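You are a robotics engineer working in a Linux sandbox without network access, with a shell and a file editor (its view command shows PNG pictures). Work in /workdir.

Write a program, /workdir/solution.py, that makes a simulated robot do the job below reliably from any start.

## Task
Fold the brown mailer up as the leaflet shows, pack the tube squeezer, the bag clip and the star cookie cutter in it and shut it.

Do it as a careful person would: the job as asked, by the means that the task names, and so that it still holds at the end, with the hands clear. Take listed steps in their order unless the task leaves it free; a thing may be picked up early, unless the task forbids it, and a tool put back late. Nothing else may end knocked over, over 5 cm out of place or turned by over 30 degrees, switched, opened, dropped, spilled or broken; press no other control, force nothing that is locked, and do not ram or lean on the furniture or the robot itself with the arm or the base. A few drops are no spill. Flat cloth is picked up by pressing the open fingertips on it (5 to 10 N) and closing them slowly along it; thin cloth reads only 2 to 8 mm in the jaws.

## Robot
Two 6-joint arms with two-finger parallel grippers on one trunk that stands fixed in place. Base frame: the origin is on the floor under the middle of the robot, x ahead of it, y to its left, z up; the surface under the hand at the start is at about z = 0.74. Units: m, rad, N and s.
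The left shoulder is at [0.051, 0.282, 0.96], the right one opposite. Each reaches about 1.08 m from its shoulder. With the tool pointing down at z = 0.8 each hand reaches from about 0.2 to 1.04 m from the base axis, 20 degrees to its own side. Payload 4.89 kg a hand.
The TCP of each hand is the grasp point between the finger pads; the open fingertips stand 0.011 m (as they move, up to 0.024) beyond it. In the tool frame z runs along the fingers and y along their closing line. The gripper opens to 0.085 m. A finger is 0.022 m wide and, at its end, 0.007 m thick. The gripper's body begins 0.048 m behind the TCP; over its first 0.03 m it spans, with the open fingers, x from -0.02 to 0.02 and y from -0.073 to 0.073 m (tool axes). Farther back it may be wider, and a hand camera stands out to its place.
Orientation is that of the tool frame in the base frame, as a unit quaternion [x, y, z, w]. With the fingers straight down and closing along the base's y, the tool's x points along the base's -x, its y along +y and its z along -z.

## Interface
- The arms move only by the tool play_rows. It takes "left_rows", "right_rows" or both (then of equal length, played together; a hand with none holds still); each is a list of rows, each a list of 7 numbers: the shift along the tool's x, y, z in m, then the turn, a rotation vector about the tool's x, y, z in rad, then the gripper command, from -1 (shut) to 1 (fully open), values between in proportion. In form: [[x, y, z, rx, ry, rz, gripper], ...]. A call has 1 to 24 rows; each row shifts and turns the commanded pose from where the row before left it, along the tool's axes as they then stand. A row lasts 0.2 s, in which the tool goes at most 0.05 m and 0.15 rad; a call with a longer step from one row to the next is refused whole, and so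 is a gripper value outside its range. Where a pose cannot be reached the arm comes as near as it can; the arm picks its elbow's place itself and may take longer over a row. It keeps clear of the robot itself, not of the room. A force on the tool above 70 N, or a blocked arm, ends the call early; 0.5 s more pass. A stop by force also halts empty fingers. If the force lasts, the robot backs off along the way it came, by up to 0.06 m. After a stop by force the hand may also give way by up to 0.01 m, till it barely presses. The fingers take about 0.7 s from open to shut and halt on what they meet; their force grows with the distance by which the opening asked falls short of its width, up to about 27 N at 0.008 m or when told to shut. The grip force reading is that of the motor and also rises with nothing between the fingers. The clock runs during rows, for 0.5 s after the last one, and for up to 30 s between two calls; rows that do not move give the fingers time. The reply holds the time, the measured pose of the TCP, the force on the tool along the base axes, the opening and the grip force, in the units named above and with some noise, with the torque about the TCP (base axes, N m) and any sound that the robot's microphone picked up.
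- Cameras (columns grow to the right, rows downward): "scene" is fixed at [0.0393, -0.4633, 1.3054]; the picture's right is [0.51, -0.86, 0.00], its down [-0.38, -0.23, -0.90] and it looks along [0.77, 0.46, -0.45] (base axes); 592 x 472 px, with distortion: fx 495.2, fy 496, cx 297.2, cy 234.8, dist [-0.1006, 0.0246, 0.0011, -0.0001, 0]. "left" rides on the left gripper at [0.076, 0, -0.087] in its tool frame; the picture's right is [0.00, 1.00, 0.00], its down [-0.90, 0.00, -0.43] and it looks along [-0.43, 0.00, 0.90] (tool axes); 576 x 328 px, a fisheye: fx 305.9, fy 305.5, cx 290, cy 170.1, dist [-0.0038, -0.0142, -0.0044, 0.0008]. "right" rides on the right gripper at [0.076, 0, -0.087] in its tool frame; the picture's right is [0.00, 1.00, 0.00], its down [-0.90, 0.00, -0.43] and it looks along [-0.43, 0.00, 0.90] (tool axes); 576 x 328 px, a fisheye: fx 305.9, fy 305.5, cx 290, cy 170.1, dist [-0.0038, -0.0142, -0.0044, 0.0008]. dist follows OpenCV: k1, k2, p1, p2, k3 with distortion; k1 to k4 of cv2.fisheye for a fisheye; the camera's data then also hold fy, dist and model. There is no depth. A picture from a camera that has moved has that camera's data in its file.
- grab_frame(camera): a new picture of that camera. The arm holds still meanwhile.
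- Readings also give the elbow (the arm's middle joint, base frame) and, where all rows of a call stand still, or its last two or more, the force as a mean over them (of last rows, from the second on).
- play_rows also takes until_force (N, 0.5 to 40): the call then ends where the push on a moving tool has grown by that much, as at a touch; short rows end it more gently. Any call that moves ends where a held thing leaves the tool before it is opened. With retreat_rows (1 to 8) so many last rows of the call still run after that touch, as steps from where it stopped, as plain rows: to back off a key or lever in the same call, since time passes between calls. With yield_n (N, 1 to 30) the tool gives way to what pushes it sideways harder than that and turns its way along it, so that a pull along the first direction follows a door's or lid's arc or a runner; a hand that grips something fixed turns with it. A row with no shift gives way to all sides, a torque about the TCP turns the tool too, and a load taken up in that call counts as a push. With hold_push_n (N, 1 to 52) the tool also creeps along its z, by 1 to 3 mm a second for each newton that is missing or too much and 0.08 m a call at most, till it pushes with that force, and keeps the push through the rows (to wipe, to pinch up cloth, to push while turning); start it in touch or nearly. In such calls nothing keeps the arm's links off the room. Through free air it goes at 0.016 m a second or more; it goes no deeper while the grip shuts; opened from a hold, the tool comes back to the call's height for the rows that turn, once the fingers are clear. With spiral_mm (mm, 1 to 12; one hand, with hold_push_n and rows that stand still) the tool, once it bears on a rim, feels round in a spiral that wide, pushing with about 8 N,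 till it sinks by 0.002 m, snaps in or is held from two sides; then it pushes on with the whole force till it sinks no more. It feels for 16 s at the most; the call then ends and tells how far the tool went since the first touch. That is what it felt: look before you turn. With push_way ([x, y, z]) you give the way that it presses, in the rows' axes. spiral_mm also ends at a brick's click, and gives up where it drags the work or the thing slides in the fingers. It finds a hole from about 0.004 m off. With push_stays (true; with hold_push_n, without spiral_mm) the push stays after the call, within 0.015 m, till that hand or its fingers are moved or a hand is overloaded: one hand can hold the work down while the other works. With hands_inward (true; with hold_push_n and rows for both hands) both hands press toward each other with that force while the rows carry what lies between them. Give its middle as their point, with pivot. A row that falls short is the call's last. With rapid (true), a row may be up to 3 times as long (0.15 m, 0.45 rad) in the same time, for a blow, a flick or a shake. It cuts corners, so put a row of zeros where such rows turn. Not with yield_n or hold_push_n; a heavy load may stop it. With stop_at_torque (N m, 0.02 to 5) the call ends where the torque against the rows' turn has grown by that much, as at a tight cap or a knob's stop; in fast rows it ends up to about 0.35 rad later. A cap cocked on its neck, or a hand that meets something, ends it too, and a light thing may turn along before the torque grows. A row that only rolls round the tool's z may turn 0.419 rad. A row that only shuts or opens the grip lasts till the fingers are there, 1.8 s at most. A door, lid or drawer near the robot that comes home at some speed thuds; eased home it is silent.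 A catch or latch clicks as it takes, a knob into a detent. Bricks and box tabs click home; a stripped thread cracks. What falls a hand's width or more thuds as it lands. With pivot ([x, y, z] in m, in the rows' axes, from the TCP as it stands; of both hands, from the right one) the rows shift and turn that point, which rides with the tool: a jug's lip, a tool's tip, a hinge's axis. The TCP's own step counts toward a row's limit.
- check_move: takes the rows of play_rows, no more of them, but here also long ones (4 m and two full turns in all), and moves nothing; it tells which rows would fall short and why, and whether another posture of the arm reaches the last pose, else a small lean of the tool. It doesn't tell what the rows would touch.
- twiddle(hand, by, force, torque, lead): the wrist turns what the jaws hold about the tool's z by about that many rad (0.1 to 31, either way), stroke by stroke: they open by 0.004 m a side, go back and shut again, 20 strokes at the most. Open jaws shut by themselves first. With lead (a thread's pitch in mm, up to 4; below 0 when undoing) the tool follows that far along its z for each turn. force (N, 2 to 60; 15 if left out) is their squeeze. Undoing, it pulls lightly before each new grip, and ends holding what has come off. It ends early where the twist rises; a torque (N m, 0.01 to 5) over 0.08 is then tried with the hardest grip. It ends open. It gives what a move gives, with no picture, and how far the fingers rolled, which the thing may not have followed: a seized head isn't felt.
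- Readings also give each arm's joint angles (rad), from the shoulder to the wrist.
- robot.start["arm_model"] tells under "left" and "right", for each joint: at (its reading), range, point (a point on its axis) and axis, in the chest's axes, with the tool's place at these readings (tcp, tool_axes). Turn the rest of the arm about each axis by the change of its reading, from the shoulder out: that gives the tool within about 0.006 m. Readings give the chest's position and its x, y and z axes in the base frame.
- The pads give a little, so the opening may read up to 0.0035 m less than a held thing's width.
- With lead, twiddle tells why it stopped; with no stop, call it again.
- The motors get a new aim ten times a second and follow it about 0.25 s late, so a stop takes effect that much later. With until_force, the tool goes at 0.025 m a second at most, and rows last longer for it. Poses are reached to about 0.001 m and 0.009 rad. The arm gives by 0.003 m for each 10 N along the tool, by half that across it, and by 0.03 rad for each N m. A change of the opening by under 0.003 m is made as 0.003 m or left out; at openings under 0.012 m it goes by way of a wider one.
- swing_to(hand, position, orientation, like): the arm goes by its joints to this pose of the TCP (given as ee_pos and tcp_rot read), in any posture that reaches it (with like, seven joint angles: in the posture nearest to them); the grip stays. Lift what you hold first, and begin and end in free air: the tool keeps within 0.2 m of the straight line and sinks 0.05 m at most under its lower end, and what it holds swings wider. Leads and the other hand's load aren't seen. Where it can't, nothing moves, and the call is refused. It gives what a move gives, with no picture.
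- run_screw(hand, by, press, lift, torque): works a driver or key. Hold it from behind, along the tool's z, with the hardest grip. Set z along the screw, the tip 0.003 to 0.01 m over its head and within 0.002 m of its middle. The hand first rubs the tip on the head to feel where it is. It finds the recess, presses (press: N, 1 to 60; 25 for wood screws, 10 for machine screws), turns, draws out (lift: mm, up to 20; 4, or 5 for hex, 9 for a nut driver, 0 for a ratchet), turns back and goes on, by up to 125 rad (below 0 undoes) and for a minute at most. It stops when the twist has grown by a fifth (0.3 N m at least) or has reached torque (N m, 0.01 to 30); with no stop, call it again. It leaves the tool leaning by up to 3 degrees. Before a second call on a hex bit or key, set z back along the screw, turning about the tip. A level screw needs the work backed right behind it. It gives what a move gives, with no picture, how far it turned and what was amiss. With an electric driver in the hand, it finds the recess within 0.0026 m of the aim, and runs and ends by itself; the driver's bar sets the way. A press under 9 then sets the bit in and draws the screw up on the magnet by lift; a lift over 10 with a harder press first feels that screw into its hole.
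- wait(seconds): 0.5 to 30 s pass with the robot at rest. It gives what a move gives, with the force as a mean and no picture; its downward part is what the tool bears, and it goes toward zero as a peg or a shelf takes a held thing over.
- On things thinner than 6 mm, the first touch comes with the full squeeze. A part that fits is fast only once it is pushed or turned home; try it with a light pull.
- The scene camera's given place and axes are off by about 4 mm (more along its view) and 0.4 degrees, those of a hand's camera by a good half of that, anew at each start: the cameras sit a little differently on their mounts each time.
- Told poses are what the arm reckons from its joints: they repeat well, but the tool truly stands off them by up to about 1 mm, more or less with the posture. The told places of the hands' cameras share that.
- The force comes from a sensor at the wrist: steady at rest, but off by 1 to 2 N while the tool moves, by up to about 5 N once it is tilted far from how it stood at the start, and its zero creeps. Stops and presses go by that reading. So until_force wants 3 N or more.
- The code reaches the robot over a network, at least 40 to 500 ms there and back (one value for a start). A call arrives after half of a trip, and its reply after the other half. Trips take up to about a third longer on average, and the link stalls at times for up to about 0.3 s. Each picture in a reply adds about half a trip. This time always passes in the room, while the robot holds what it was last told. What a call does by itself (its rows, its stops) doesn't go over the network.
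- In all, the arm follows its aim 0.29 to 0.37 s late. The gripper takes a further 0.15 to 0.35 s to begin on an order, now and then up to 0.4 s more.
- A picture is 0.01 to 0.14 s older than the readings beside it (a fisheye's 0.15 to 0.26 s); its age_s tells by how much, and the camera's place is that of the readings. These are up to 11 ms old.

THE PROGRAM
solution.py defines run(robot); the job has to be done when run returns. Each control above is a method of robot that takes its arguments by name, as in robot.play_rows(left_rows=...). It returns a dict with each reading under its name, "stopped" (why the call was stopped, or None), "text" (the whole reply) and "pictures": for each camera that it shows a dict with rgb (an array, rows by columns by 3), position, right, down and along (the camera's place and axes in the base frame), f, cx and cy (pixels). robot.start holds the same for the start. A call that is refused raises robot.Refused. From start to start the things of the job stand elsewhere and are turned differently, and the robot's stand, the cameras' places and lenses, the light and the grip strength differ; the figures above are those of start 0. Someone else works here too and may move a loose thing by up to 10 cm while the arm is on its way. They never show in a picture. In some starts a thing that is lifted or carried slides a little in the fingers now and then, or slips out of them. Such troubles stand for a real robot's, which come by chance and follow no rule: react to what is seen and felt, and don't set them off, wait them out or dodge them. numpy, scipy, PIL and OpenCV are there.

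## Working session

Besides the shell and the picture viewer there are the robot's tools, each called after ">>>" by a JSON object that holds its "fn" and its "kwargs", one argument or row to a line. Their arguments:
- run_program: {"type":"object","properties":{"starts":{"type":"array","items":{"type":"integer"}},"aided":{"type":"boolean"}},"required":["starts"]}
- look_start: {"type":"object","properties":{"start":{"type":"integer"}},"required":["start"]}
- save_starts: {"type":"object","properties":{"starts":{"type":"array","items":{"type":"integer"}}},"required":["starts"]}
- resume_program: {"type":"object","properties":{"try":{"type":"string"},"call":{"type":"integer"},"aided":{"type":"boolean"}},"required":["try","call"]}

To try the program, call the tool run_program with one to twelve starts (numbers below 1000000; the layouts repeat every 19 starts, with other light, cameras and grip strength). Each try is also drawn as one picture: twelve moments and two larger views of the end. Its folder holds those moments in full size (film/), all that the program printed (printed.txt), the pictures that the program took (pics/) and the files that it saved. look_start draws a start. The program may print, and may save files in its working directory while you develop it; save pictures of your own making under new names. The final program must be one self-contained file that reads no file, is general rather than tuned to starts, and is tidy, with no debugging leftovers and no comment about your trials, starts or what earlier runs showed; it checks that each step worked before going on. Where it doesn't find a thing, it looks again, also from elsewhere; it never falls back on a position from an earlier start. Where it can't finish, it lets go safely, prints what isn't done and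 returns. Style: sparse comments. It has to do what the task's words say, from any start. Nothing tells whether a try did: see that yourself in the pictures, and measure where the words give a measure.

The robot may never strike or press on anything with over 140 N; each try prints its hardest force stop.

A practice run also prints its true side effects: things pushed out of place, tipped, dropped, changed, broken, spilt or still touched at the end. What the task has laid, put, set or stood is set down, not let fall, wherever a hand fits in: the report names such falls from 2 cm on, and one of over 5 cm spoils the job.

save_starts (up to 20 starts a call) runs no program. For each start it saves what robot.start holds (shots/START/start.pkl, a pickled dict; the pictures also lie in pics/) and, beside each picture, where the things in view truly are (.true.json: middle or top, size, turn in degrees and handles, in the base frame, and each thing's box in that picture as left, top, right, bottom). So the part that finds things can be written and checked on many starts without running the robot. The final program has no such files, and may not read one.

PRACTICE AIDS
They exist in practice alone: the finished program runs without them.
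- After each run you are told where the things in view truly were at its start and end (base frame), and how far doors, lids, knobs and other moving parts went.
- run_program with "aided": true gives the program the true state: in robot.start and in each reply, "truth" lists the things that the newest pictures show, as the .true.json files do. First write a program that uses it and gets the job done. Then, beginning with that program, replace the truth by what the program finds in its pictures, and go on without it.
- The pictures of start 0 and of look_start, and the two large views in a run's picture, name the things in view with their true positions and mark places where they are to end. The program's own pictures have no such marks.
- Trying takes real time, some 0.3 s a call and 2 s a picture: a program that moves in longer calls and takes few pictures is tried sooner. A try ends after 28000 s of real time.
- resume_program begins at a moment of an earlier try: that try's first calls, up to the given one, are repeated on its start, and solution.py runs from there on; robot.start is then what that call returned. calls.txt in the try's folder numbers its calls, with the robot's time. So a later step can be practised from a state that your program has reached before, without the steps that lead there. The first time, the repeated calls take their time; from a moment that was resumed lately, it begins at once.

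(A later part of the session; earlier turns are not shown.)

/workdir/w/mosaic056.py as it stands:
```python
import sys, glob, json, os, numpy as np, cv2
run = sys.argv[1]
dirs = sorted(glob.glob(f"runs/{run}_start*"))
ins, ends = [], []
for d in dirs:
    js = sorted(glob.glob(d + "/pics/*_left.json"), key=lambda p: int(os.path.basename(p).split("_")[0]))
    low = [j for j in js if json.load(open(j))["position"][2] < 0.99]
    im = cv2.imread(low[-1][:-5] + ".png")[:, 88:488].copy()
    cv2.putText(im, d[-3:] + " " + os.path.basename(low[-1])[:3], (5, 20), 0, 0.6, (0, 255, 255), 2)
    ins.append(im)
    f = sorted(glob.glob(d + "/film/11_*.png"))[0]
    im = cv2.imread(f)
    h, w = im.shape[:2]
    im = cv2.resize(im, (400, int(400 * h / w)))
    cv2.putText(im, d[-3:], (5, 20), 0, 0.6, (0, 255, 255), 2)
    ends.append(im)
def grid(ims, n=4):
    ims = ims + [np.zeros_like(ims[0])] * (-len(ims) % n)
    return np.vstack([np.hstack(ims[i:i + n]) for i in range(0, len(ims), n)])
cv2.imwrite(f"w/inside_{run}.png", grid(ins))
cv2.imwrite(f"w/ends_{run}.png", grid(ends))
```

View /workdir/w/inside_056.png

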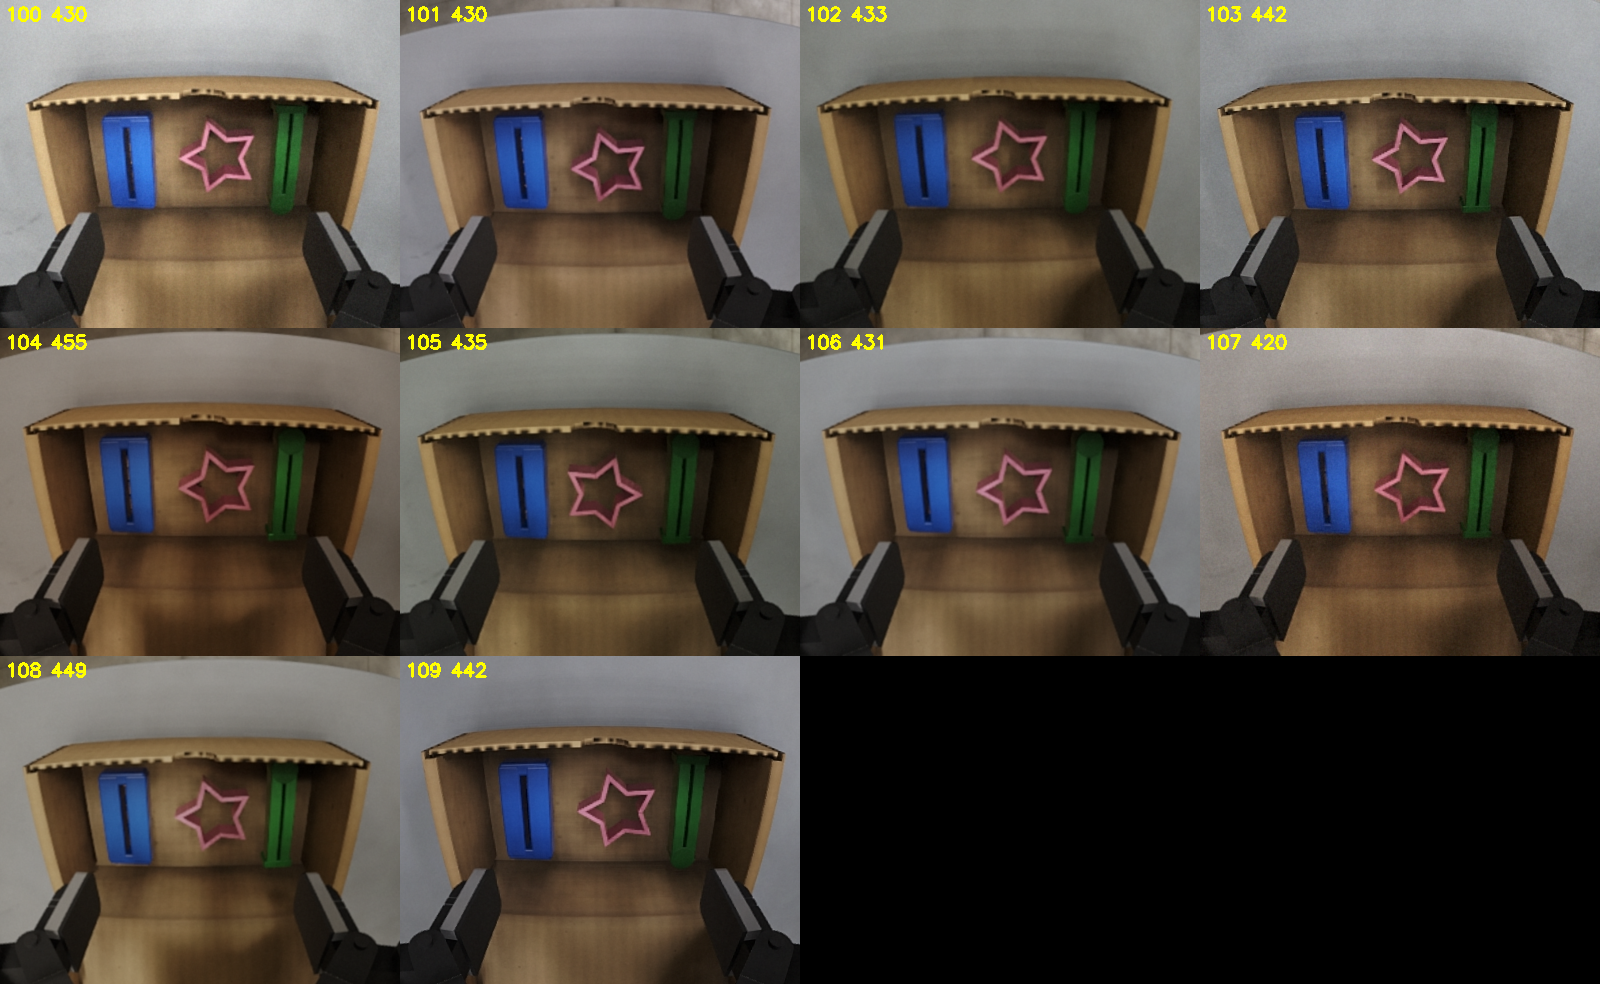

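View /workdir/w/ends_056.png

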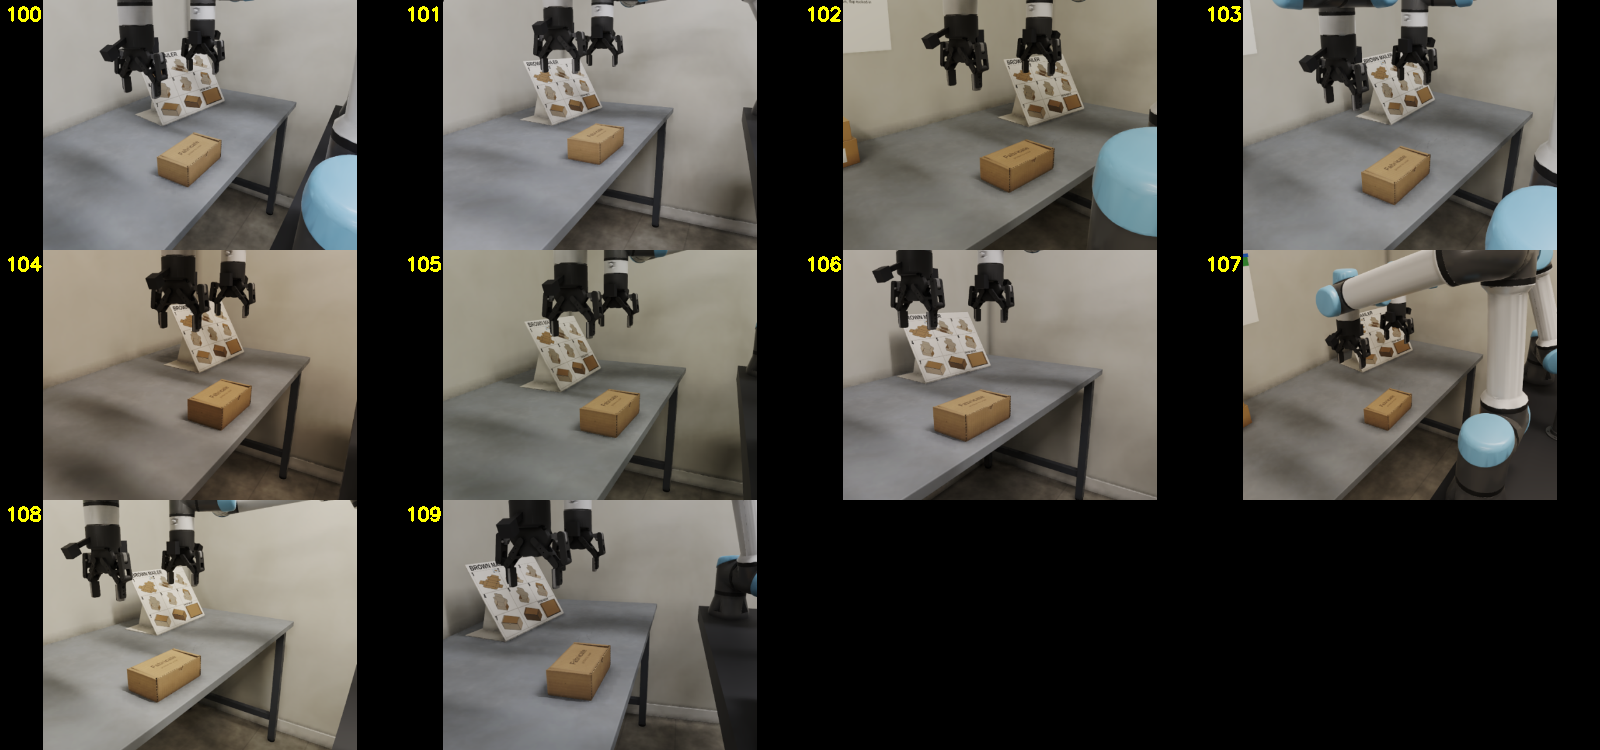

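>>> {"fn": "run_program", "kwargs": {
  "starts": [110,111,112,113,114,115,116,117,118,119]
}}

```text
start 110: the program ran to its end; ended at 1050 s after 415 calls; force stops 0; side effects: none; picture: runs/057_start110/film.png
truly, at the start (base frame, m): brown mailer middle [0.812, 0.021, 0.741], turned 104.0 degrees; tube squeezer middle [0.576, -0.439, 0.748], turned 58.0 degrees; brown mailer inside top [0.808, 0.02, 0.743], turned 104.0 degrees; bag clip middle [0.748, 0.333, 0.748], turned -84.0 degrees; star cookie cutter middle [0.564, 0.279, 0.748], turned 115.0 degrees; brown mailer right inner wall middle [0.765, 0.209, 0.741], turned to -0.0 degrees (shut 90.0, open 0.0); brown mailer right wall top middle [0.773, 0.176, 0.741], turned to -0.0 degrees (shut 90.0, open 0.0); brown mailer tuck flap middle [0.577, -0.038, 0.741], turned to -0.0 degrees (shut 90.0, open 0.0); brown mailer left lid wing middle [0.678, -0.121, 0.741], turned to 0.0 degrees (shut 90.0, open 0.0); brown mailer right outer wall middle [0.781, 0.142, 0.741], turned to -0.0 degrees (shut 90.0, open 0.0); brown mailer lid middle [0.652, -0.019, 0.741], turned to -0.0 degrees (shut 90.0, open 0.0); brown mailer right back ear middle [0.705, 0.11, 0.741], turned to 0.0 degrees (shut 90.0, open 0.0); brown mailer right front ear middle [0.864, 0.15, 0.741], turned to -0.0 degrees (shut 90.0, open 0.0); brown mailer left back ear middle [0.76, -0.108, 0.741], turned to 0.0 degrees (shut 90.0, open 0.0); brown mailer right lid wing middle [0.627, 0.083, 0.741], turned to 0.0 degrees (shut 90.0, open 0.0); brown mailer back wall middle [0.731, 0.001, 0.741], turned to -0.0 degrees (shut 90.0, open 0.0)
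truly, at the end (base frame, m): brown mailer left wall top middle [0.568, 0.213, 0.805], turned to 83.9 degrees (shut 90.0, open 0.0); brown mailer right wall top middle [0.561, 0.033, 0.804], turned to 93.2 degrees (shut 90.0, open 0.0); brown mailer left lid wing middle [0.569, 0.202, 0.779], turned to 95.6 degrees (shut 90.0, open 0.0); brown mailer right lid wing middle [0.563, 0.042, 0.779], turned to 93.7 degrees (shut 90.0, open 0.0); brown mailer left outer wall middle [0.568, 0.216, 0.773], turned to 89.6 degrees (shut 90.0, open 0.0); brown mailer left inner wall middle [0.568, 0.209, 0.775], turned to 95.4 degrees (shut 90.0, open 0.0); brown mailer right outer wall middle [0.561, 0.029, 0.773], turned to 89.6 degrees (shut 90.0, open 0.0); brown mailer right inner wall middle [0.561, 0.036, 0.773], turned to 86.1 degrees (shut 90.0, open 0.0); brown mailer lid middle [0.565, 0.123, 0.802], turned to 91.5 degrees (shut 90.0, open 0.0); brown mailer back wall middle [0.615, 0.121, 0.773], turned to 91.1 degrees (shut 90.0, open 0.0); brown mailer front wall middle [0.513, 0.125, 0.773], turned to 89.3 degrees (shut 90.0, open 0.0)
truly, parts that move: brown mailer right inner wall turns from 90 (shut) to 0 (open) degrees: -0 at the start, -0 to 122.7 on the way, 86.1 at the end; brown mailer right wall top turns from 90 (shut) to 0 (open) degrees: -0 at the start, -0 to 93.4 on the way, 93.2 at the end; brown mailer tuck flap turns from 90 (shut) to 0 (open) degrees: -0 at the start, -0 to 118.9 on the way, 88.1 at the end; brown mailer left lid wing turns from 90 (shut) to 0 (open) degrees: 0 at the start, -0.5 to 162.2 on the way, 95.6 at the end; brown mailer right outer wall turns from 90 (shut) to 0 (open) degrees: -0 at the start, -0.1 to 90.4 on the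 way, 89.6 at the end; brown mailer lid turns from 90 (shut) to 0 (open) degrees: -0 at the start, -76.6 to 91.5 on the way, 91.5 at the end; brown mailer right back ear turns from 90 (shut) to 0 (open) degrees: 0 at the start, -27.9 to 152.1 on the way, 89.5 at the end; brown mailer right front ear turns from 90 (shut) to 0 (open) degrees: -0 at the start, -22.7 to 148.5 on the way, 89.4 at the end

start 111: the program ran to its end; ended at 1178 s after 428 calls; force stops 0; side effects: none; picture: runs/057_start111/film.png
truly, at the start (base frame, m): brown mailer middle [0.652, 0.1, 0.741], turned -69.0 degrees; tube squeezer middle [0.598, -0.244, 0.748], turned 96.0 degrees; brown mailer inside top [0.655, 0.101, 0.743], turned -69.0 degrees; bag clip middle [0.532, 0.409, 0.748], turned 154.0 degrees; star cookie cutter middle [0.636, 0.385, 0.748], turned 50.0 degrees; brown mailer right inner wall middle [0.72, -0.082, 0.741], turned to -0.0 degrees (shut 90.0, open 0.0); brown mailer right wall top middle [0.708, -0.05, 0.741], turned to -0.0 degrees (shut 90.0, open 0.0); brown mailer right front ear middle [0.615, -0.034, 0.741], turned to -0.0 degrees (shut 90.0, open 0.0); brown mailer right outer wall middle [0.696, -0.017, 0.741], turned to -0.0 degrees (shut 90.0, open 0.0); brown mailer right back ear middle [0.768, 0.023, 0.741], turned to 0.0 degrees (shut 90.0, open 0.0); brown mailer front wall middle [0.574, 0.07, 0.741], turned to 0.0 degrees (shut 90.0, open 0.0); brown mailer left inner wall middle [0.583, 0.281, 0.741], turned to -0.0 degrees (shut 90.0, open 0.0); brown mailer left wall top middle [0.595, 0.249, 0.741], turned to -0.0 degrees (shut 90.0, open 0.0); brown mailer right lid wing middle [0.842, 0.059, 0.741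], turned to 0.0 degrees (shut 90.0, open 0.0); brown mailer left outer wall middle [0.608, 0.217, 0.741], turned to -0.0 degrees (shut 90.0, open 0.0); leaflet middle [1.014, -0.258, 0.873], turned -82.0 degrees
truly, at the end (base frame, m): brown mailer left wall top middle [0.566, 0.213, 0.805], turned to 83.3 degrees (shut 90.0, open 0.0); brown mailer right wall top middle [0.565, 0.033, 0.804], turned to 93.1 degrees (shut 90.0, open 0.0); brown mailer left lid wing middle [0.568, 0.203, 0.779], turned to 94.6 degrees (shut 90.0, open 0.0); brown mailer right lid wing middle [0.567, 0.043, 0.779], turned to 95.3 degrees (shut 90.0, open 0.0); brown mailer left outer wall middle [0.566, 0.216, 0.773], turned to 89.6 degrees (shut 90.0, open 0.0); brown mailer left inner wall middle [0.566, 0.209, 0.775], turned to 96.0 degrees (shut 90.0, open 0.0); brown mailer right outer wall middle [0.565, 0.029, 0.773], turned to 89.6 degrees (shut 90.0, open 0.0); brown mailer right inner wall middle [0.565, 0.036, 0.773], turned to 86.2 degrees (shut 90.0, open 0.0); brown mailer lid middle [0.566, 0.123, 0.802], turned to 91.5 degrees (shut 90.0, open 0.0); brown mailer back wall middle [0.617, 0.122, 0.773], turned to 91.1 degrees (shut 90.0, open 0.0); brown mailer front wall middle [0.514, 0.123, 0.773], turned to 89.3 degrees (shut 90.0, open 0.0)
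truly, parts that move: brown mailer right inner wall turns from 90 (shut) to 0 (open) degrees: -0 at the start, -0.1 to 117.1 on the way, 86.2 at the end; brown mailer right wall top turns from 90 (shut) to 0 (open) degrees: -0 at the start, -0 to 94.7 on the way, 93.1 at the end; brown mailer right front ear turns from 90 (shut) to 0 (open) degrees: -0 at the start, -23.7 to 152.5 on the way, 89.4 at the end; brown mailer right outer wall turns from 90 (shut) to 0 (open) degrees: -0 at the start, -0.1 to 90.4 on the way, 89.6 at the end; brown mailer right back ear turns from 90 (shut) to 0 (open) degrees: 0 at the start, -27.9 to 149 on the way, 89.5 at the end; brown mailer front wall turns from 90 (shut) to 0 (open) degrees: 0 at the start, 0 to 145 on the way, 89.3 at the end; brown mailer left inner wall turns from 90 (shut) to 0 (open) degrees: -0 at the start, -0 to 120.3 on the way, 96 at the end; brown mailer left wall top turns from 90 (shut) to 0 (open) degrees: -0 at the start, -0 to 84.2 on the way, 83.3 at the end

start 112: the program ran to its end; ended at 1001 s after 412 calls; force stops 0; side effects: none; picture: runs/057_start112/film.png
truly, at the start (base frame, m): brown mailer middle [0.657, 0.11, 0.741], turned -62.0 degrees; tube squeezer middle [0.621, -0.108, 0.748], turned 29.0 degrees; brown mailer inside top [0.661, 0.112, 0.743], turned -62.0 degrees; bag clip middle [0.657, 0.408, 0.748], turned -126.0 degrees; star cookie cutter middle [0.509, 0.404, 0.748], turned 161.0 degrees; brown mailer right front ear middle [0.639, -0.027, 0.741], turned to -0.0 degrees (shut 90.0, open 0.0); brown mailer front wall middle [0.584, 0.071, 0.741], turned to 0.0 degrees (shut 90.0, open 0.0); brown mailer right outer wall middle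 [0.717, 0.0, 0.741], turned to -0.0 degrees (shut 90.0, open 0.0); brown mailer right wall top middle [0.733, -0.03, 0.741], turned to -0.0 degrees (shut 90.0, open 0.0); brown mailer right inner wall middle [0.749, -0.06, 0.741], turned to -0.0 degrees (shut 90.0, open 0.0); brown mailer left inner wall middle [0.565, 0.281, 0.741], turned to -0.0 degrees (shut 90.0, open 0.0); brown mailer left front ear middle [0.532, 0.171, 0.741], turned to -0.0 degrees (shut 90.0, open 0.0); brown mailer left wall top middle [0.581, 0.251, 0.741], turned to -0.0 degrees (shut 90.0, open 0.0); brown mailer right back ear middle [0.782, 0.05, 0.741], turned to 0.0 degrees (shut 90.0, open 0.0); brown mailer back wall middle [0.73, 0.15, 0.741], turned to -0.0 degrees (shut 90.0, open 0.0); brown mailer left outer wall middle [0.598, 0.22, 0.741], turned to -0.0 degrees (shut 90.0, open 0.0)
truly, at the end (base frame, m): brown mailer left wall top middle [0.515, 0.213, 0.805], turned to 86.3 degrees (shut 90.0, open 0.0); brown mailer right wall top middle [0.512, 0.032, 0.804], turned to 93.5 degrees (shut 90.0, open 0.0); brown mailer left lid wing middle [0.516, 0.203, 0.779], turned to 94.7 degrees (shut 90.0, open 0.0); brown mailer right lid wing middle [0.513, 0.042, 0.779], turned to 93.3 degrees (shut 90.0, open 0.0); brown mailer left outer wall middle [0.515, 0.216, 0.773], turned to 89.6 degrees (shut 90.0, open 0.0); brown mailer left inner wall middle [0.514, 0.209, 0.774], turned to 93.0 degrees (shut 90.0, open 0.0); brown mailer right outer wall middle [0.512, 0.029, 0.773], turned to 89.6 degrees (shut 90.0, open 0.0); brown mailer right inner wall middle [0.512, 0.036, 0.773], turned to 85.9 degrees (shut 90.0, open 0.0); brown mailer lid middle [0.513, 0.122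, 0.802], turned to 91.5 degrees (shut 90.0, open 0.0); brown mailer back wall middle [0.564, 0.122, 0.773], turned to 91.1 degrees (shut 90.0, open 0.0); brown mailer front wall middle [0.461, 0.123, 0.773], turned to 89.3 degrees (shut 90.0, open 0.0)
truly, parts that move: brown mailer right front ear turns from 90 (shut) to 0 (open) degrees: -0 at the start, -22.1 to 149 on the way, 89.4 at the end; brown mailer front wall turns from 90 (shut) to 0 (open) degrees: 0 at the start, -0.1 to 144.4 on the way, 89.3 at the end; brown mailer right outer wall turns from 90 (shut) to 0 (open) degrees: -0 at the start, -0 to 90.4 on the way, 89.6 at the end; brown mailer right wall top turns from 90 (shut) to 0 (open) degrees: -0 at the start, -0 to 94.2 on the way, 93.5 at the end; brown mailer right inner wall turns from 90 (shut) to 0 (open) degrees: -0 at the start, -0 to 122.9 on the way, 85.9 at the end; brown mailer left inner wall turns from 90 (shut) to 0 (open) degrees: -0 at the start, -0 to 121.5 on the way, 93 at the end; brown mailer left front ear turns from 90 (shut) to 0 (open) degrees: -0 at the start, -22.1 to 153.1 on the way, 89.4 at the end; brown mailer left wall top turns from 90 (shut) to 0 (open) degrees: -0 at the start, -0 to 87.1 on the way, 86.3 at the end

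start 113: the program ran to its end; ended at 982 s after 420 calls; force stops 0; side effects: none; picture: runs/057_start113/film.png
truly, at the start (base frame, m): brown mailer middle [0.735, 0.143, 0.741], turned 49.0 degrees; tube squeezer middle [0.71, -0.164, 0.748], turned 0.0 degrees; brown mailer inside top [0.732, 0.145, 0.743], turned 49.0 degrees; bag clip middle [0.721, 0.436, 0.748], turned -168.0 degrees; star cookie cutter middle [0.764, 0.368, 0.748], turned 7.0 degrees; brown mailer left inner wall middle [0.609, -0.004, 0.741], turned to -0.0 degrees (shut 90.0, open 0.0); brown mailer left wall top middle [0.631, 0.021, 0.741], turned to -0.0 degrees (shut 90.0, open 0.0); brown mailer left outer wall middle [0.653, 0.048, 0.741], turned to -0.0 degrees (shut 90.0, open 0.0); brown mailer left back ear middle [0.6, 0.11, 0.741], turned to 0.0 degrees (shut 90.0, open 0.0); brown mailer left front ear middle [0.723, 0.004, 0.741], turned to -0.0 degrees (shut 90.0, open 0.0); brown mailer left lid wing middle [0.542, 0.17, 0.741], turned to 0.0 degrees (shut 90.0, open 0.0); brown mailer tuck flap middle [0.551, 0.3, 0.741], turned to -0.0 degrees (shut 90.0, open 0.0); brown mailer back wall middle [0.672, 0.197, 0.741], turned to -0.0 degrees (shut 90.0, open 0.0); brown mailer front wall middle [0.798, 0.089, 0.741], turned to 0.0 degrees (shut 90.0, open 0.0); brown mailer lid middle [0.61, 0.25, 0.741], turned to -0.0 degrees (shut 90.0, open 0.0); brown mailer right lid wing middle [0.679, 0.329, 0.741], turned to 0.0 degrees (shut 90.0, open 0.0)
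truly, at the end (base frame, m): brown mailer left wall top middle [0.614, 0.21, 0.805], turned to 85.1 degrees (shut 90.0, open 0.0); brown mailer right wall top middle [0.61, 0.029, 0.804], turned to 93.5 degrees (shut 90.0, open 0.0); brown mailer left lid wing middle [0.615, 0.2, 0.779], turned to 94.3 degrees (shut 90.0, open 0.0); brown mailer right lid wing middle [0.611, 0.039, 0.779], turned to 94.1 degrees (shut 90.0, open 0.0); brown mailer left outer wall middle [0.614, 0.213, 0.773], turned to 89.6 degrees (shut 90.0, open 0.0); brown mailer left inner wall middle [0.614, 0.206, 0.774], turned to 94.2 degrees (shut 90.0, open 0.0); brown mailer right outer wall middle [0.609, 0.026, 0.773], turned to 89.6 degrees (shut 90.0, open 0.0); brown mailer right inner wall middle [0.61, 0.033, 0.773], turned to 85.8 degrees (shut 90.0, open 0.0); brown mailer lid middle [0.612, 0.119, 0.802], turned to 91.5 degrees (shut 90.0, open 0.0); brown mailer back wall middle [0.662, 0.118, 0.773], turned to 91.1 degrees (shut 90.0, open 0.0); brown mailer front wall middle [0.56, 0.121, 0.773], turned to 89.3 degrees (shut 90.0, open 0.0); leaflet middle [1.038, -0.161, 0.873], turned -102.0 degrees
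truly, parts that move: brown mailer left inner wall turns from 90 (shut) to 0 (open) degrees: -0 at the start, -0 to 121.5 on the way, 94.2 at the end; brown mailer left wall top turns from 90 (shut) to 0 (open) degrees: -0 at the start, -0 to 86.2 on the way, 85.1 at the end; brown mailer left outer wall turns from 90 (shut) to 0 (open) degrees: -0 at the start, -0.1 to 90.4 on the way, 89.6 at the end; brown mailer left back ear turns from 90 (shut) to 0 (open) degrees: 0 at the start, -27.9 to 148 on the way, 89.5 at the end; brown mailer left front ear turns from 90 (shut) to 0 (open) degrees: -0 at the start, -22.3 to 153.8 on the way, 89.4 at the end; brown mailer left lid wing turns from 90 (shut) to 0 (open) degrees: 0 at the start, -0.2 to 160.4 on the way, 94.3 at the end; brown mailer tuck flap turns from 90 (shut) to 0 (open) degrees: -0 at the start, -0 to 113.2 on the way, 88.1 at the end; brown mailer back wall turns from 90 (shut) to 0 (open) degrees: -0 at the start, -0 to 146.8 on the way, 91.1 at the end

start 114: the program ran to its end; ended at 1085 s after 437 calls; force stops 0; side effects: none; picture: runs/057_start114/film.png
truly, at the start (base frame, m): brown mailer middle [0.743, -0.037, 0.741], turned -118.0 degrees; tube squeezer middle [0.766, -0.257, 0.748], turned -93.0 degrees; brown mailer inside top [0.746, -0.039, 0.743], turned -118.0 degrees; bag clip middle [0.793, 0.292, 0.748], turned -39.0 degrees; star cookie cutter middle [0.709, 0.412, 0.748], turned -161.0 degrees; brown mailer right front ear middle [0.618, -0.097, 0.741], turned to -0.0 degrees (shut 90.0, open 0.0); brown mailer right inner wall middle [0.651, -0.207, 0.741], turned to -0.0 degrees (shut 90.0, open 0.0); brown mailer right wall top middle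 [0.667, -0.177, 0.741], turned to -0.0 degrees (shut 90.0, open 0.0); brown mailer right outer wall middle [0.683, -0.147, 0.741], turned to -0.0 degrees (shut 90.0, open 0.0); brown mailer front wall middle [0.67, 0.003, 0.741], turned to 0.0 degrees (shut 90.0, open 0.0); brown mailer right back ear middle [0.761, -0.174, 0.741], turned to 0.0 degrees (shut 90.0, open 0.0); brown mailer left front ear middle [0.724, 0.101, 0.741], turned to -0.0 degrees (shut 90.0, open 0.0); brown mailer back wall middle [0.816, -0.076, 0.741], turned to -0.0 degrees (shut 90.0, open 0.0); brown mailer left inner wall middle [0.835, 0.134, 0.741], turned to -0.0 degrees (shut 90.0, open 0.0); brown mailer right lid wing middle [0.837, -0.207, 0.741], turned to 0.0 degrees (shut 90.0, open 0.0); brown mailer left wall top middle [0.819, 0.104, 0.741], turned to -0.0 degrees (shut 90.0, open 0.0)
truly, at the end (base frame, m): brown mailer left wall top middle [0.668, 0.209, 0.805], turned to 86.0 degrees (shut 90.0, open 0.0); brown mailer right wall top middle [0.666, 0.028, 0.804], turned to 92.8 degrees (shut 90.0, open 0.0); brown mailer left lid wing middle [0.67, 0.198, 0.779], turned to 95.5 degrees (shut 90.0, open 0.0); brown mailer right lid wing middle [0.667, 0.038, 0.779], turned to 93.7 degrees (shut 90.0, open 0.0); brown mailer left outer wall middle [0.668, 0.212, 0.773], turned to 89.6 degrees (shut 90.0, open 0.0); brown mailer left inner wall middle [0.668, 0.205, 0.774], turned to 93.3 degrees (shut 90.0, open 0.0); brown mailer right outer wall middle [0.666, 0.025, 0.773], turned to 89.6 degrees (shut 90.0, open 0.0); brown mailer right inner wall middle [0.666, 0.032, 0.774], turned to 86.5 degrees (shut 90.0, open 0.0); brown mailer lid middle [0.667, 0.118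, 0.802], turned to 91.5 degrees (shut 90.0, open 0.0); brown mailer back wall middle [0.718, 0.118, 0.773], turned to 91.1 degrees (shut 90.0, open 0.0); brown mailer front wall middle [0.615, 0.119, 0.773], turned to 89.3 degrees (shut 90.0, open 0.0)
truly, parts that move: brown mailer right front ear turns from 90 (shut) to 0 (open) degrees: -0 at the start, -21.8 to 151.6 on the way, 89.4 at the end; brown mailer right inner wall turns from 90 (shut) to 0 (open) degrees: -0 at the start, -0.1 to 121.2 on the way, 86.5 at the end; brown mailer right wall top turns from 90 (shut) to 0 (open) degrees: -0 at the start, -0 to 94.6 on the way, 92.8 at the end; brown mailer right outer wall turns from 90 (shut) to 0 (open) degrees: -0 at the start, -0.1 to 90.4 on the way, 89.6 at the end; brown mailer front wall turns from 90 (shut) to 0 (open) degrees: 0 at the start, 0 to 144.3 on the way, 89.3 at the end; brown mailer right back ear turns from 90 (shut) to 0 (open) degrees: 0 at the start, -24.5 to 149 on the way, 89.5 at the end; brown mailer left front ear turns from 90 (shut) to 0 (open) degrees: -0 at the start, -21.8 to 154 on the way, 89.4 at the end; brown mailer back wall turns from 90 (shut) to 0 (open) degrees: -0 at the start, -0 to 145.3 on the way, 91.1 at the end

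start 115: the program ran to its end; ended at 1045 s after 409 calls; force stops 0; side effects: none; picture: runs/057_start115/film.png
truly, at the start (base frame, m): brown mailer middle [0.62, -0.101, 0.741], turned 35.0 degrees; tube squeezer middle [0.498, -0.389, 0.748], turned -64.0 degrees; brown mailer inside top [0.617, -0.098, 0.743], turned 35.0 degrees; bag clip middle [0.554, 0.353, 0.748], turned 174.0 degrees; star cookie cutter middle [0.583, 0.205, 0.748], turned -36.0 degrees; brown mailer right lid wing middle [0.611, 0.094, 0.741], turned to 0.0 degrees (shut 90.0, open 0.0); brown mailer tuck flap middle [0.481, 0.097, 0.741], turned to -0.0 degrees (shut 90.0, open 0.0); brown mailer right back ear middle [0.665, 0.03, 0.741], turned to 0.0 degrees (shut 90.0, open 0.0); brown mailer lid middle [0.525, 0.034, 0.741], turned to -0.0 degrees (shut 90.0, open 0.0); brown mailer left front ear middle [0.574, -0.232, 0.741], turned to -0.0 degrees (shut 90.0, open 0.0); brown mailer back wall middle [0.572, -0.033, 0.741], turned to -0.0 degrees (shut 90.0, open 0.0); leaflet middle [0.837, -0.489, 0.873], turned -70.0 degrees; brown mailer right wall top middle [0.751, -0.009, 0.741], turned to -0.0 degrees (shut 90.0, open 0.0); brown mailer right outer wall middle [0.722, -0.029, 0.741], turned to -0.0 degrees (shut 90.0, open 0.0); brown mailer left wall top middle [0.489, -0.193, 0.741], turned to -0.0 degrees (shut 90.0, open 0.0); brown mailer left inner wall middle [0.461, -0.212, 0.741], turned to -0.0 degrees (shut 90.0, open 0.0)
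truly, at the end (base frame, m): brown mailer left wall top middle [0.511, 0.214, 0.805], turned to 88.3 degrees (shut 90.0, open 0.0); brown mailer right wall top middle [0.508, 0.033, 0.804], turned to 93.6 degrees (shut 90.0, open 0.0); brown mailer left lid wing middle [0.512, 0.203, 0.779], turned to 95.3 degrees (shut 90.0, open 0.0); brown mailer right lid wing middle [0.509, 0.043, 0.779], turned to 93.6 degrees (shut 90.0, open 0.0); brown mailer left outer wall middle [0.511, 0.217, 0.773], turned to 89.6 degrees (shut 90.0, open 0.0); brown mailer left inner wall middle [0.511, 0.21, 0.774], turned to 91.1 degrees (shut 90.0, open 0.0); brown mailer right outer wall middle [0.508, 0.03, 0.773], turned to 89.6 degrees (shut 90.0, open 0.0); brown mailer right inner wall middle [0.508, 0.037, 0.773], turned to 85.7 degrees (shut 90.0, open 0.0); brown mailer lid middle [0.51, 0.124, 0.802], turned to 91.5 degrees (shut 90.0, open 0.0); brown mailer back wall middle [0.56, 0.123, 0.773], turned to 91.1 degrees (shut 90.0, open 0.0); brown mailer front wall middle [0.457, 0.124, 0.773], turned to 89.2 degrees (shut 90.0, open 0.0)
truly, parts that move: brown mailer right lid wing turns from 90 (shut) to 0 (open) degrees: 0 at the start, 0 to 159.5 on the way, 93.6 at the end; brown mailer tuck flap turns from 90 (shut) to 0 (open) degrees: -0 at the start, -0.2 to 116.1 on the way, 88.1 at the end; brown mailer right back ear turns from 90 (shut) to 0 (open) degrees: 0 at the start, -27.9 to 148.4 on the way, 89.5 at the end; brown mailer lid turns from 90 (shut) to 0 (open) degrees: -0 at the start, -76 to 91.5 on the way, 91.5 at the end; brown mailer left front ear turns from 90 (shut) to 0 (open) degrees: -0 at the start, -23.2 to 154.2 on the way, 89.4 at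 the end; brown mailer back wall turns from 90 (shut) to 0 (open) degrees: -0 at the start, -0 to 147.1 on the way, 91.1 at the end; brown mailer right wall top turns from 90 (shut) to 0 (open) degrees: -0 at the start, -0 to 93.9 on the way, 93.6 at the end; brown mailer right outer wall turns from 90 (shut) to 0 (open) degrees: -0 at the start, -0.1 to 90.5 on the way, 89.6 at the end

start 116: the program ran to its end; ended at 982 s after 417 calls; force stops 0; side effects: none; picture: runs/057_start116/film.png
truly, at the start (base frame, m): brown mailer middle [0.468, 0.055, 0.741], turned -83.0 degrees; tube squeezer middle [0.561, -0.269, 0.748], turned -170.0 degrees; brown mailer inside top [0.472, 0.055, 0.743], turned -83.0 degrees; bag clip middle [0.688, 0.27, 0.748], turned -71.0 degrees; star cookie cutter middle [0.464, 0.381, 0.748], turned -159.0 degrees; brown mailer left inner wall middle [0.444, 0.247, 0.741], turned to -0.0 degrees (shut 90.0, open 0.0); brown mailer left wall top middle [0.448, 0.213, 0.741], turned to -0.0 degrees (shut 90.0, open 0.0); brown mailer left back ear middle [0.535, 0.176, 0.741], turned to 0.0 degrees (shut 90.0, open 0.0); brown mailer left outer wall middle [0.452, 0.179, 0.741], turned to -0.0 degrees (shut 90.0, open 0.0); brown mailer left lid wing middle [0.618, 0.179, 0.741], turned to 0.0 degrees (shut 90.0, open 0.0); brown mailer right inner wall middle [0.491, -0.138, 0.741], turned to -0.0 degrees (shut 90.0, open 0.0); brown mailer right wall top middle [0.487, -0.104, 0.741], turned to -0.0 degrees (shut 90.0, open 0.0); brown mailer left front ear middle [0.373, 0.156, 0.741], turned to -0.0 degrees (shut 90.0, open 0.0); brown mailer right outer wall middle [0.483, -0.07, 0.741], turned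 to -0.0 degrees (shut 90.0, open 0.0); brown mailer right back ear middle [0.562, -0.047, 0.741], turned to 0.0 degrees (shut 90.0, open 0.0); brown mailer right front ear middle [0.401, -0.067, 0.741], turned to -0.0 degrees (shut 90.0, open 0.0)
truly, at the end (base frame, m): brown mailer left wall top middle [0.489, 0.214, 0.805], turned to 86.7 degrees (shut 90.0, open 0.0); brown mailer right wall top middle [0.486, 0.034, 0.804], turned to 91.9 degrees (shut 90.0, open 0.0); brown mailer left lid wing middle [0.49, 0.204, 0.779], turned to 94.3 degrees (shut 90.0, open 0.0); brown mailer right lid wing middle [0.488, 0.044, 0.779], turned to 93.8 degrees (shut 90.0, open 0.0); brown mailer left outer wall middle [0.489, 0.218, 0.773], turned to 89.6 degrees (shut 90.0, open 0.0); brown mailer left inner wall middle [0.489, 0.21, 0.774], turned to 92.7 degrees (shut 90.0, open 0.0); brown mailer right outer wall middle [0.486, 0.031, 0.773], turned to 89.6 degrees (shut 90.0, open 0.0); brown mailer right inner wall middle [0.486, 0.038, 0.774], turned to 87.4 degrees (shut 90.0, open 0.0); brown mailer lid middle [0.488, 0.124, 0.802], turned to 91.5 degrees (shut 90.0, open 0.0); brown mailer back wall middle [0.538, 0.123, 0.773], turned to 91.1 degrees (shut 90.0, open 0.0); brown mailer front wall middle [0.436, 0.125, 0.773], turned to 89.3 degrees (shut 90.0, open 0.0); leaflet middle [0.885, -0.195, 0.873], turned -95.0 degrees
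truly, parts that move: brown mailer left inner wall turns from 90 (shut) to 0 (open) degrees: -0 at the start, -0 to 120.8 on the way, 92.7 at the end; brown mailer left wall top turns from 90 (shut) to 0 (open) degrees: -0 at the start, -0 to 87.5 on the way, 86.7 at the end; brown mailer left back ear turns from 90 (shut) to 0 (open) degrees: 0 at the start, -27.9 to 147.9 on the way, 89.5 at the end; brown mailer left outer wall turns from 90 (shut) to 0 (open) degrees: -0 at the start, -0 to 90.4 on the way, 89.6 at the end; brown mailer left lid wing turns from 90 (shut) to 0 (open) degrees: 0 at the start, -0.2 to 161.2 on the way, 94.3 at the end; brown mailer right inner wall turns from 90 (shut) to 0 (open) degrees: -0 at the start, -0 to 120 on the way, 87.4 at the end; brown mailer right wall top turns from 90 (shut) to 0 (open) degrees: -0 at the start, -0.3 to 92.1 on the way, 91.9 at the end; brown mailer left front ear turns from 90 (shut) to 0 (open) degrees: -0 at the start, -25 to 153.7 on the way, 89.4 at the end

start 117: the program ran to its end; ended at 1064 s after 412 calls; force stops 0; side effects: none; picture: runs/057_start117/film.png
truly, at the start (base frame, m): brown mailer middle [0.754, 0.107, 0.741], turned -109.0 degrees; tube squeezer middle [0.659, -0.201, 0.748], turned 51.0 degrees; brown mailer inside top [0.757, 0.106, 0.743], turned -109.0 degrees; bag clip middle [0.699, 0.361, 0.748], turned 95.0 degrees; star cookie cutter middle [0.581, 0.178, 0.748], turned 116.0 degrees; brown mailer left front ear middle [0.714, 0.24, 0.741], turned to -0.0 degrees (shut 90.0, open 0.0); brown mailer front wall middle [0.676, 0.134, 0.741], turned to 0.0 degrees (shut 90.0, open 0.0); brown mailer left outer wall middle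 [0.795, 0.225, 0.741], turned to -0.0 degrees (shut 90.0, open 0.0); brown mailer left wall top middle [0.806, 0.258, 0.741], turned to -0.0 degrees (shut 90.0, open 0.0); brown mailer left inner wall middle [0.817, 0.29, 0.741], turned to -0.0 degrees (shut 90.0, open 0.0); brown mailer right inner wall middle [0.69, -0.076, 0.741], turned to -0.0 degrees (shut 90.0, open 0.0); brown mailer right front ear middle [0.64, 0.028, 0.741], turned to -0.0 degrees (shut 90.0, open 0.0); brown mailer right wall top middle [0.701, -0.044, 0.741], turned to -0.0 degrees (shut 90.0, open 0.0); brown mailer right outer wall middle [0.713, -0.011, 0.741], turned to -0.0 degrees (shut 90.0, open 0.0); brown mailer left back ear middle [0.868, 0.187, 0.741], turned to 0.0 degrees (shut 90.0, open 0.0); brown mailer right back ear middle [0.794, -0.026, 0.741], turned to 0.0 degrees (shut 90.0, open 0.0)
truly, at the end (base frame, m): brown mailer left wall top middle [0.619, 0.211, 0.805], turned to 88.9 degrees (shut 90.0, open 0.0); brown mailer right wall top middle [0.615, 0.031, 0.804], turned to 93.5 degrees (shut 90.0, open 0.0); brown mailer left lid wing middle [0.62, 0.201, 0.779], turned to 94.6 degrees (shut 90.0, open 0.0); brown mailer left outer wall middle [0.619, 0.214, 0.773], turned to 89.6 degrees (shut 90.0, open 0.0); brown mailer right lid wing middle [0.617, 0.04, 0.779], turned to 94.0 degrees (shut 90.0, open 0.0); brown mailer left inner wall middle [0.619, 0.207, 0.774], turned to 90.4 degrees (shut 90.0, open 0.0); brown mailer right outer wall middle [0.615, 0.027, 0.773], turned to 89.6 degrees (shut 90.0, open 0.0); brown mailer right inner wall middle [0.615, 0.034, 0.773], turned to 85.9 degrees (shut 90.0, open 0.0); brown mailer lid middle [0.617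, 0.121, 0.802], turned to 91.5 degrees (shut 90.0, open 0.0); brown mailer back wall middle [0.668, 0.12, 0.773], turned to 91.1 degrees (shut 90.0, open 0.0); brown mailer front wall middle [0.565, 0.122, 0.773], turned to 89.3 degrees (shut 90.0, open 0.0)
truly, parts that move: brown mailer left front ear turns from 90 (shut) to 0 (open) degrees: -0 at the start, -22.8 to 153.8 on the way, 89.4 at the end; brown mailer front wall turns from 90 (shut) to 0 (open) degrees: 0 at the start, 0 to 144.7 on the way, 89.3 at the end; brown mailer left outer wall turns from 90 (shut) to 0 (open) degrees: -0 at the start, -0 to 90.4 on the way, 89.6 at the end; brown mailer left wall top turns from 90 (shut) to 0 (open) degrees: -0 at the start, -0 to 89.8 on the way, 88.9 at the end; brown mailer left inner wall turns from 90 (shut) to 0 (open) degrees: -0 at the start, -0 to 121.4 on the way, 90.4 at the end; brown mailer right inner wall turns from 90 (shut) to 0 (open) degrees: -0 at the start, -0 to 122.6 on the way, 85.9 at the end; brown mailer right front ear turns from 90 (shut) to 0 (open) degrees: -0 at the start, -22.8 to 151.6 on the way, 89.4 at the end; brown mailer right wall top turns from 90 (shut) to 0 (open) degrees: -0 at the start, -0.1 to 94.5 on the way, 93.5 at the end

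start 118: the program ran to its end; ended at 1008 s after 427 calls; force stops 0; side effects: none; picture: runs/057_start118/film.png
truly, at the start (base frame, m): brown mailer middle [0.616, -0.037, 0.741], turned -101.0 degrees; tube squeezer middle [0.724, -0.266, 0.748], turned 28.0 degrees; brown mailer inside top [0.62, -0.038, 0.743], turned -101.0 degrees; bag clip middle [0.76, 0.167, 0.748], turned 44.0 degrees; star cookie cutter middle [0.602, 0.307, 0.748], turned 109.0 degrees; brown mailer left inner wall middle [0.653, 0.153, 0.741], turned to -0.0 degrees (shut 90.0, open 0.0); brown mailer left wall top middle [0.647, 0.119, 0.741], turned to -0.0 degrees (shut 90.0, open 0.0); brown mailer right inner wall middle [0.58, -0.228, 0.741], turned to -0.0 degrees (shut 90.0, open 0.0); brown mailer right wall top middle [0.586, -0.194, 0.741], turned to -0.0 degrees (shut 90.0, open 0.0); brown mailer right front ear middle [0.515, -0.133, 0.741], turned to -0.0 degrees (shut 90.0, open 0.0); brown mailer right outer wall middle [0.593, -0.16, 0.741], turned to -0.0 degrees (shut 90.0, open 0.0); brown mailer left outer wall middle [0.64, 0.085, 0.741], turned to -0.0 degrees (shut 90.0, open 0.0); brown mailer left back ear middle [0.718, 0.058, 0.741], turned to 0.0 degrees (shut 90.0, open 0.0); brown mailer right back ear middle [0.675, -0.163, 0.741], turned to 0.0 degrees (shut 90.0, open 0.0); brown mailer left front ear middle [0.558, 0.088, 0.741], turned to -0.0 degrees (shut 90.0, open 0.0); brown mailer front wall middle [0.535, -0.022, 0.741], turned to 0.0 degrees (shut 90.0, open 0.0)
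truly, at the end (base frame, m): brown mailer right wall top middle [0.573, 0.034, 0.804], turned to 93.0 degrees (shut 90.0, open 0.0); brown mailer left wall top middle [0.567, 0.214, 0.805], turned to 83.5 degrees (shut 90.0, open 0.0); brown mailer right lid wing middle [0.574, 0.043, 0.779], turned to 93.7 degrees (shut 90.0, open 0.0); brown mailer left lid wing middle [0.568, 0.203, 0.779], turned to 95.5 degrees (shut 90.0, open 0.0); brown mailer right outer wall middle [0.573, 0.03, 0.773], turned to 89.6 degrees (shut 90.0, open 0.0); brown mailer left outer wall middle [0.566, 0.217, 0.773], turned to 89.6 degrees (shut 90.0, open 0.0); brown mailer left inner wall middle [0.567, 0.21, 0.775], turned to 95.8 degrees (shut 90.0, open 0.0); brown mailer right inner wall middle [0.573, 0.037, 0.773], turned to 86.4 degrees (shut 90.0, open 0.0); brown mailer lid middle [0.57, 0.124, 0.802], turned to 91.5 degrees (shut 90.0, open 0.0); brown mailer back wall middle [0.62, 0.125, 0.773], turned to 91.1 degrees (shut 90.0, open 0.0); brown mailer front wall middle [0.518, 0.122, 0.773], turned to 89.3 degrees (shut 90.0, open 0.0); leaflet middle [0.985, -0.178, 0.873], turned -104.0 degrees
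truly, parts that move: brown mailer left inner wall turns from 90 (shut) to 0 (open) degrees: -0 at the start, -0 to 121 on the way, 95.8 at the end; brown mailer left wall top turns from 90 (shut) to 0 (open) degrees: -0 at the start, -0 to 84.1 on the way, 83.5 at the end; brown mailer right inner wall turns from 90 (shut) to 0 (open) degrees: -0 at the start, -0 to 121.2 on the way, 86.4 at the end; brown mailer right wall top turns from 90 (shut) to 0 (open) degrees: -0 at the start, -0.3 to 94.6 on the way, 93 at the end; brown mailer right front ear turns from 90 (shut) to 0 (open) degrees: -0 at the start, -22 to 157.3 on the way, 89.5 at the end; brown mailer right outer wall turns from 90 (shut) to 0 (open) degrees: -0 at the start, -0 to 90.4 on the way, 89.6 at the end; brown mailer left outer wall turns from 90 (shut) to 0 (open) degrees: -0 at the start, -0.1 to 90.4 on the way, 89.6 at the end; brown mailer left back ear turns from 90 (shut) to 0 (open) degrees: 0 at the start, -26.3 to 151.3 on the way, 89.5 at the end

start 119: the program ran to its end; ended at 954 s after 412 calls; force stops 0; side effects: none; picture: runs/057_start119/film.png
truly, at the start (base frame, m): brown mailer middle [0.494, 0.082, 0.741], turned -110.0 degrees; tube squeezer middle [0.51, -0.353, 0.748], turned -133.0 degrees; brown mailer inside top [0.498, 0.081, 0.743], turned -110.0 degrees; bag clip middle [0.578, 0.367, 0.748], turned -178.0 degrees; star cookie cutter middle [0.771, 0.164, 0.748], turned 139.0 degrees; leaflet middle [0.811, -0.285, 0.873], turned -100.0 degrees; brown mailer left inner wall middle [0.561, 0.264, 0.741], turned to -0.0 degrees (shut 90.0, open 0.0); brown mailer left wall top middle [0.55, 0.232, 0.741], turned to -0.0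 degrees (shut 90.0, open 0.0); brown mailer left outer wall middle [0.538, 0.2, 0.741], turned to -0.0 degrees (shut 90.0, open 0.0); brown mailer left front ear middle [0.457, 0.216, 0.741], turned to -0.0 degrees (shut 90.0, open 0.0); brown mailer right lid wing middle [0.612, -0.073, 0.741], turned to 0.0 degrees (shut 90.0, open 0.0); brown mailer left back ear middle [0.61, 0.16, 0.741], turned to 0.0 degrees (shut 90.0, open 0.0); brown mailer tuck flap middle [0.722, -0.001, 0.741], turned to -0.0 degrees (shut 90.0, open 0.0); brown mailer left lid wing middle [0.685, 0.124, 0.741], turned to 0.0 degrees (shut 90.0, open 0.0); brown mailer right back ear middle [0.532, -0.051, 0.741], turned to 0.0 degrees (shut 90.0, open 0.0); brown mailer front wall middle [0.417, 0.111, 0.741], turned to 0.0 degrees (shut 90.0, open 0.0)
truly, at the end (base frame, m): brown mailer middle [0.49, 0.124, 0.741], turned -90.0 degrees; brown mailer left wall top middle [0.489, 0.214, 0.805], turned to 85.0 degrees (shut 90.0, open 0.0); brown mailer right wall top middle [0.49, 0.034, 0.804], turned to 93.0 degrees (shut 90.0, open 0.0); brown mailer right lid wing middle [0.492, 0.044, 0.779], turned to 93.9 degrees (shut 90.0, open 0.0); brown mailer left lid wing middle [0.491, 0.204, 0.779], turned to 94.3 degrees (shut 90.0, open 0.0); brown mailer right outer wall middle [0.49, 0.031, 0.773], turned to 89.6 degrees (shut 90.0, open 0.0); brown mailer left outer wall middle [0.489, 0.218, 0.773], turned to 89.6 degrees (shut 90.0, open 0.0); brown mailer left inner wall middle [0.489, 0.211, 0.774], turned to 94.3 degrees (shut 90.0, open 0.0); brown mailer right inner wall middle [0.49, 0.038, 0.773], turned to 86.4 degrees (shut 90.0, open 0.0); brown mailer lid middle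 [0.49, 0.124, 0.802], turned to 91.5 degrees (shut 90.0, open 0.0); brown mailer back wall middle [0.541, 0.124, 0.773], turned to 91.1 degrees (shut 90.0, open 0.0); brown mailer front wall middle [0.438, 0.124, 0.773], turned to 89.2 degrees (shut 90.0, open 0.0); leaflet middle [0.811, -0.285, 0.873], turned -100.0 degrees
truly, parts that move: brown mailer left inner wall turns from 90 (shut) to 0 (open) degrees: -0 at the start, -0.1 to 120.8 on the way, 94.3 at the end; brown mailer left wall top turns from 90 (shut) to 0 (open) degrees: -0 at the start, -0.1 to 85.9 on the way, 85 at the end; brown mailer left outer wall turns from 90 (shut) to 0 (open) degrees: -0 at the start, -0.1 to 90.4 on the way, 89.6 at the end; brown mailer left front ear turns from 90 (shut) to 0 (open) degrees: -0 at the start, -21.7 to 152.7 on the way, 89.4 at the end; brown mailer right lid wing turns from 90 (shut) to 0 (open) degrees: 0 at the start, 0 to 160.1 on the way, 93.9 at the end; brown mailer left back ear turns from 90 (shut) to 0 (open) degrees: 0 at the start, -27.9 to 149.2 on the way, 89.5 at the end; brown mailer tuck flap turns from 90 (shut) to 0 (open) degrees: -0 at the start, -0 to 116 on the way, 88.1 at the end; brown mailer left lid wing turns from 90 (shut) to 0 (open) degrees: 0 at the start, -0.2 to 161.1 on the way, 94.3 at the end
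```

```bash
cd /workdir && python3 w/mosaic056.py 057 && for d in runs/057_start*; do echo "$d: $(cat $d/printed.txt)"; done; ls w; ls; head -50 runs/057_start111/calls.txt
```

```text
runs/057_start110: 
runs/057_start111: 
runs/057_start112: 
runs/057_start113: 
runs/057_start114: 
runs/057_start115: 
runs/057_start116: 
runs/057_start117: 
runs/057_start118: 
runs/057_start119: 
a.png
b.png
base.py
cam.py
col.py
drop.sh
ends_056.png
ends_057.png
inside_056.png
inside_057.png
jumps.py
lib.py
m0.png
m12.png
m18.png
m6.png
mock.py
mos.py
mosaic056.py
pr.sh
res.py
t1.py
t2.py
t3.py
t4.py
t5.py
t6.py
t7.py
t8.py
tab.py
tail.sh
x.py
__pycache__
b.sh
mk.sh
old
pics
runs
shots
solution.py
src
start0
w
1 3.4 s play_rows
2 3.9 s grab_frame
3 4.8 s grab_frame
4 8.0 s play_rows
5 8.5 s grab_frame
6 9.3 s grab_frame
7 16.8 s play_rows
8 17.3 s grab_frame
9 18.1 s grab_frame
10 22.9 s play_rows
11 23.4 s grab_frame
12 24.1 s grab_frame
13 28.8 s play_rows
14 29.3 s grab_frame
15 33.9 s play_rows
16 34.4 s grab_frame
17 41.5 s play_rows
18 42.0 s grab_frame
19 44.6 s play_rows
20 47.0 s play_rows
21 49.6 s play_rows
22 52.7 s play_rows
23 53.2 s grab_frame
24 55.7 s play_rows
25 58.3 s play_rows
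26 60.7 s play_rows
27 63.3 s play_rows
28 63.8 s grab_frame
29 67.3 s play_rows
30 67.8 s grab_frame
31 70.3 s play_rows
32 72.8 s play_rows
33 75.2 s play_rows
34 78.4 s play_rows
35 79.0 s grab_frame
36 81.5 s play_rows
37 83.9 s play_rows
38 86.1 s play_rows
39 88.7 s play_rows
40 89.2 s grab_frame
41 95.6 s play_rows
42 97.8 s play_rows
43 98.3 s grab_frame
44 99.0 s grab_frame
45 105.2 s play_rows
46 107.6 s play_rows
47 113.6 s play_rows
48 119.5 s play_rows
49 125.9 s play_rows
50 131.9 s play_rows
```

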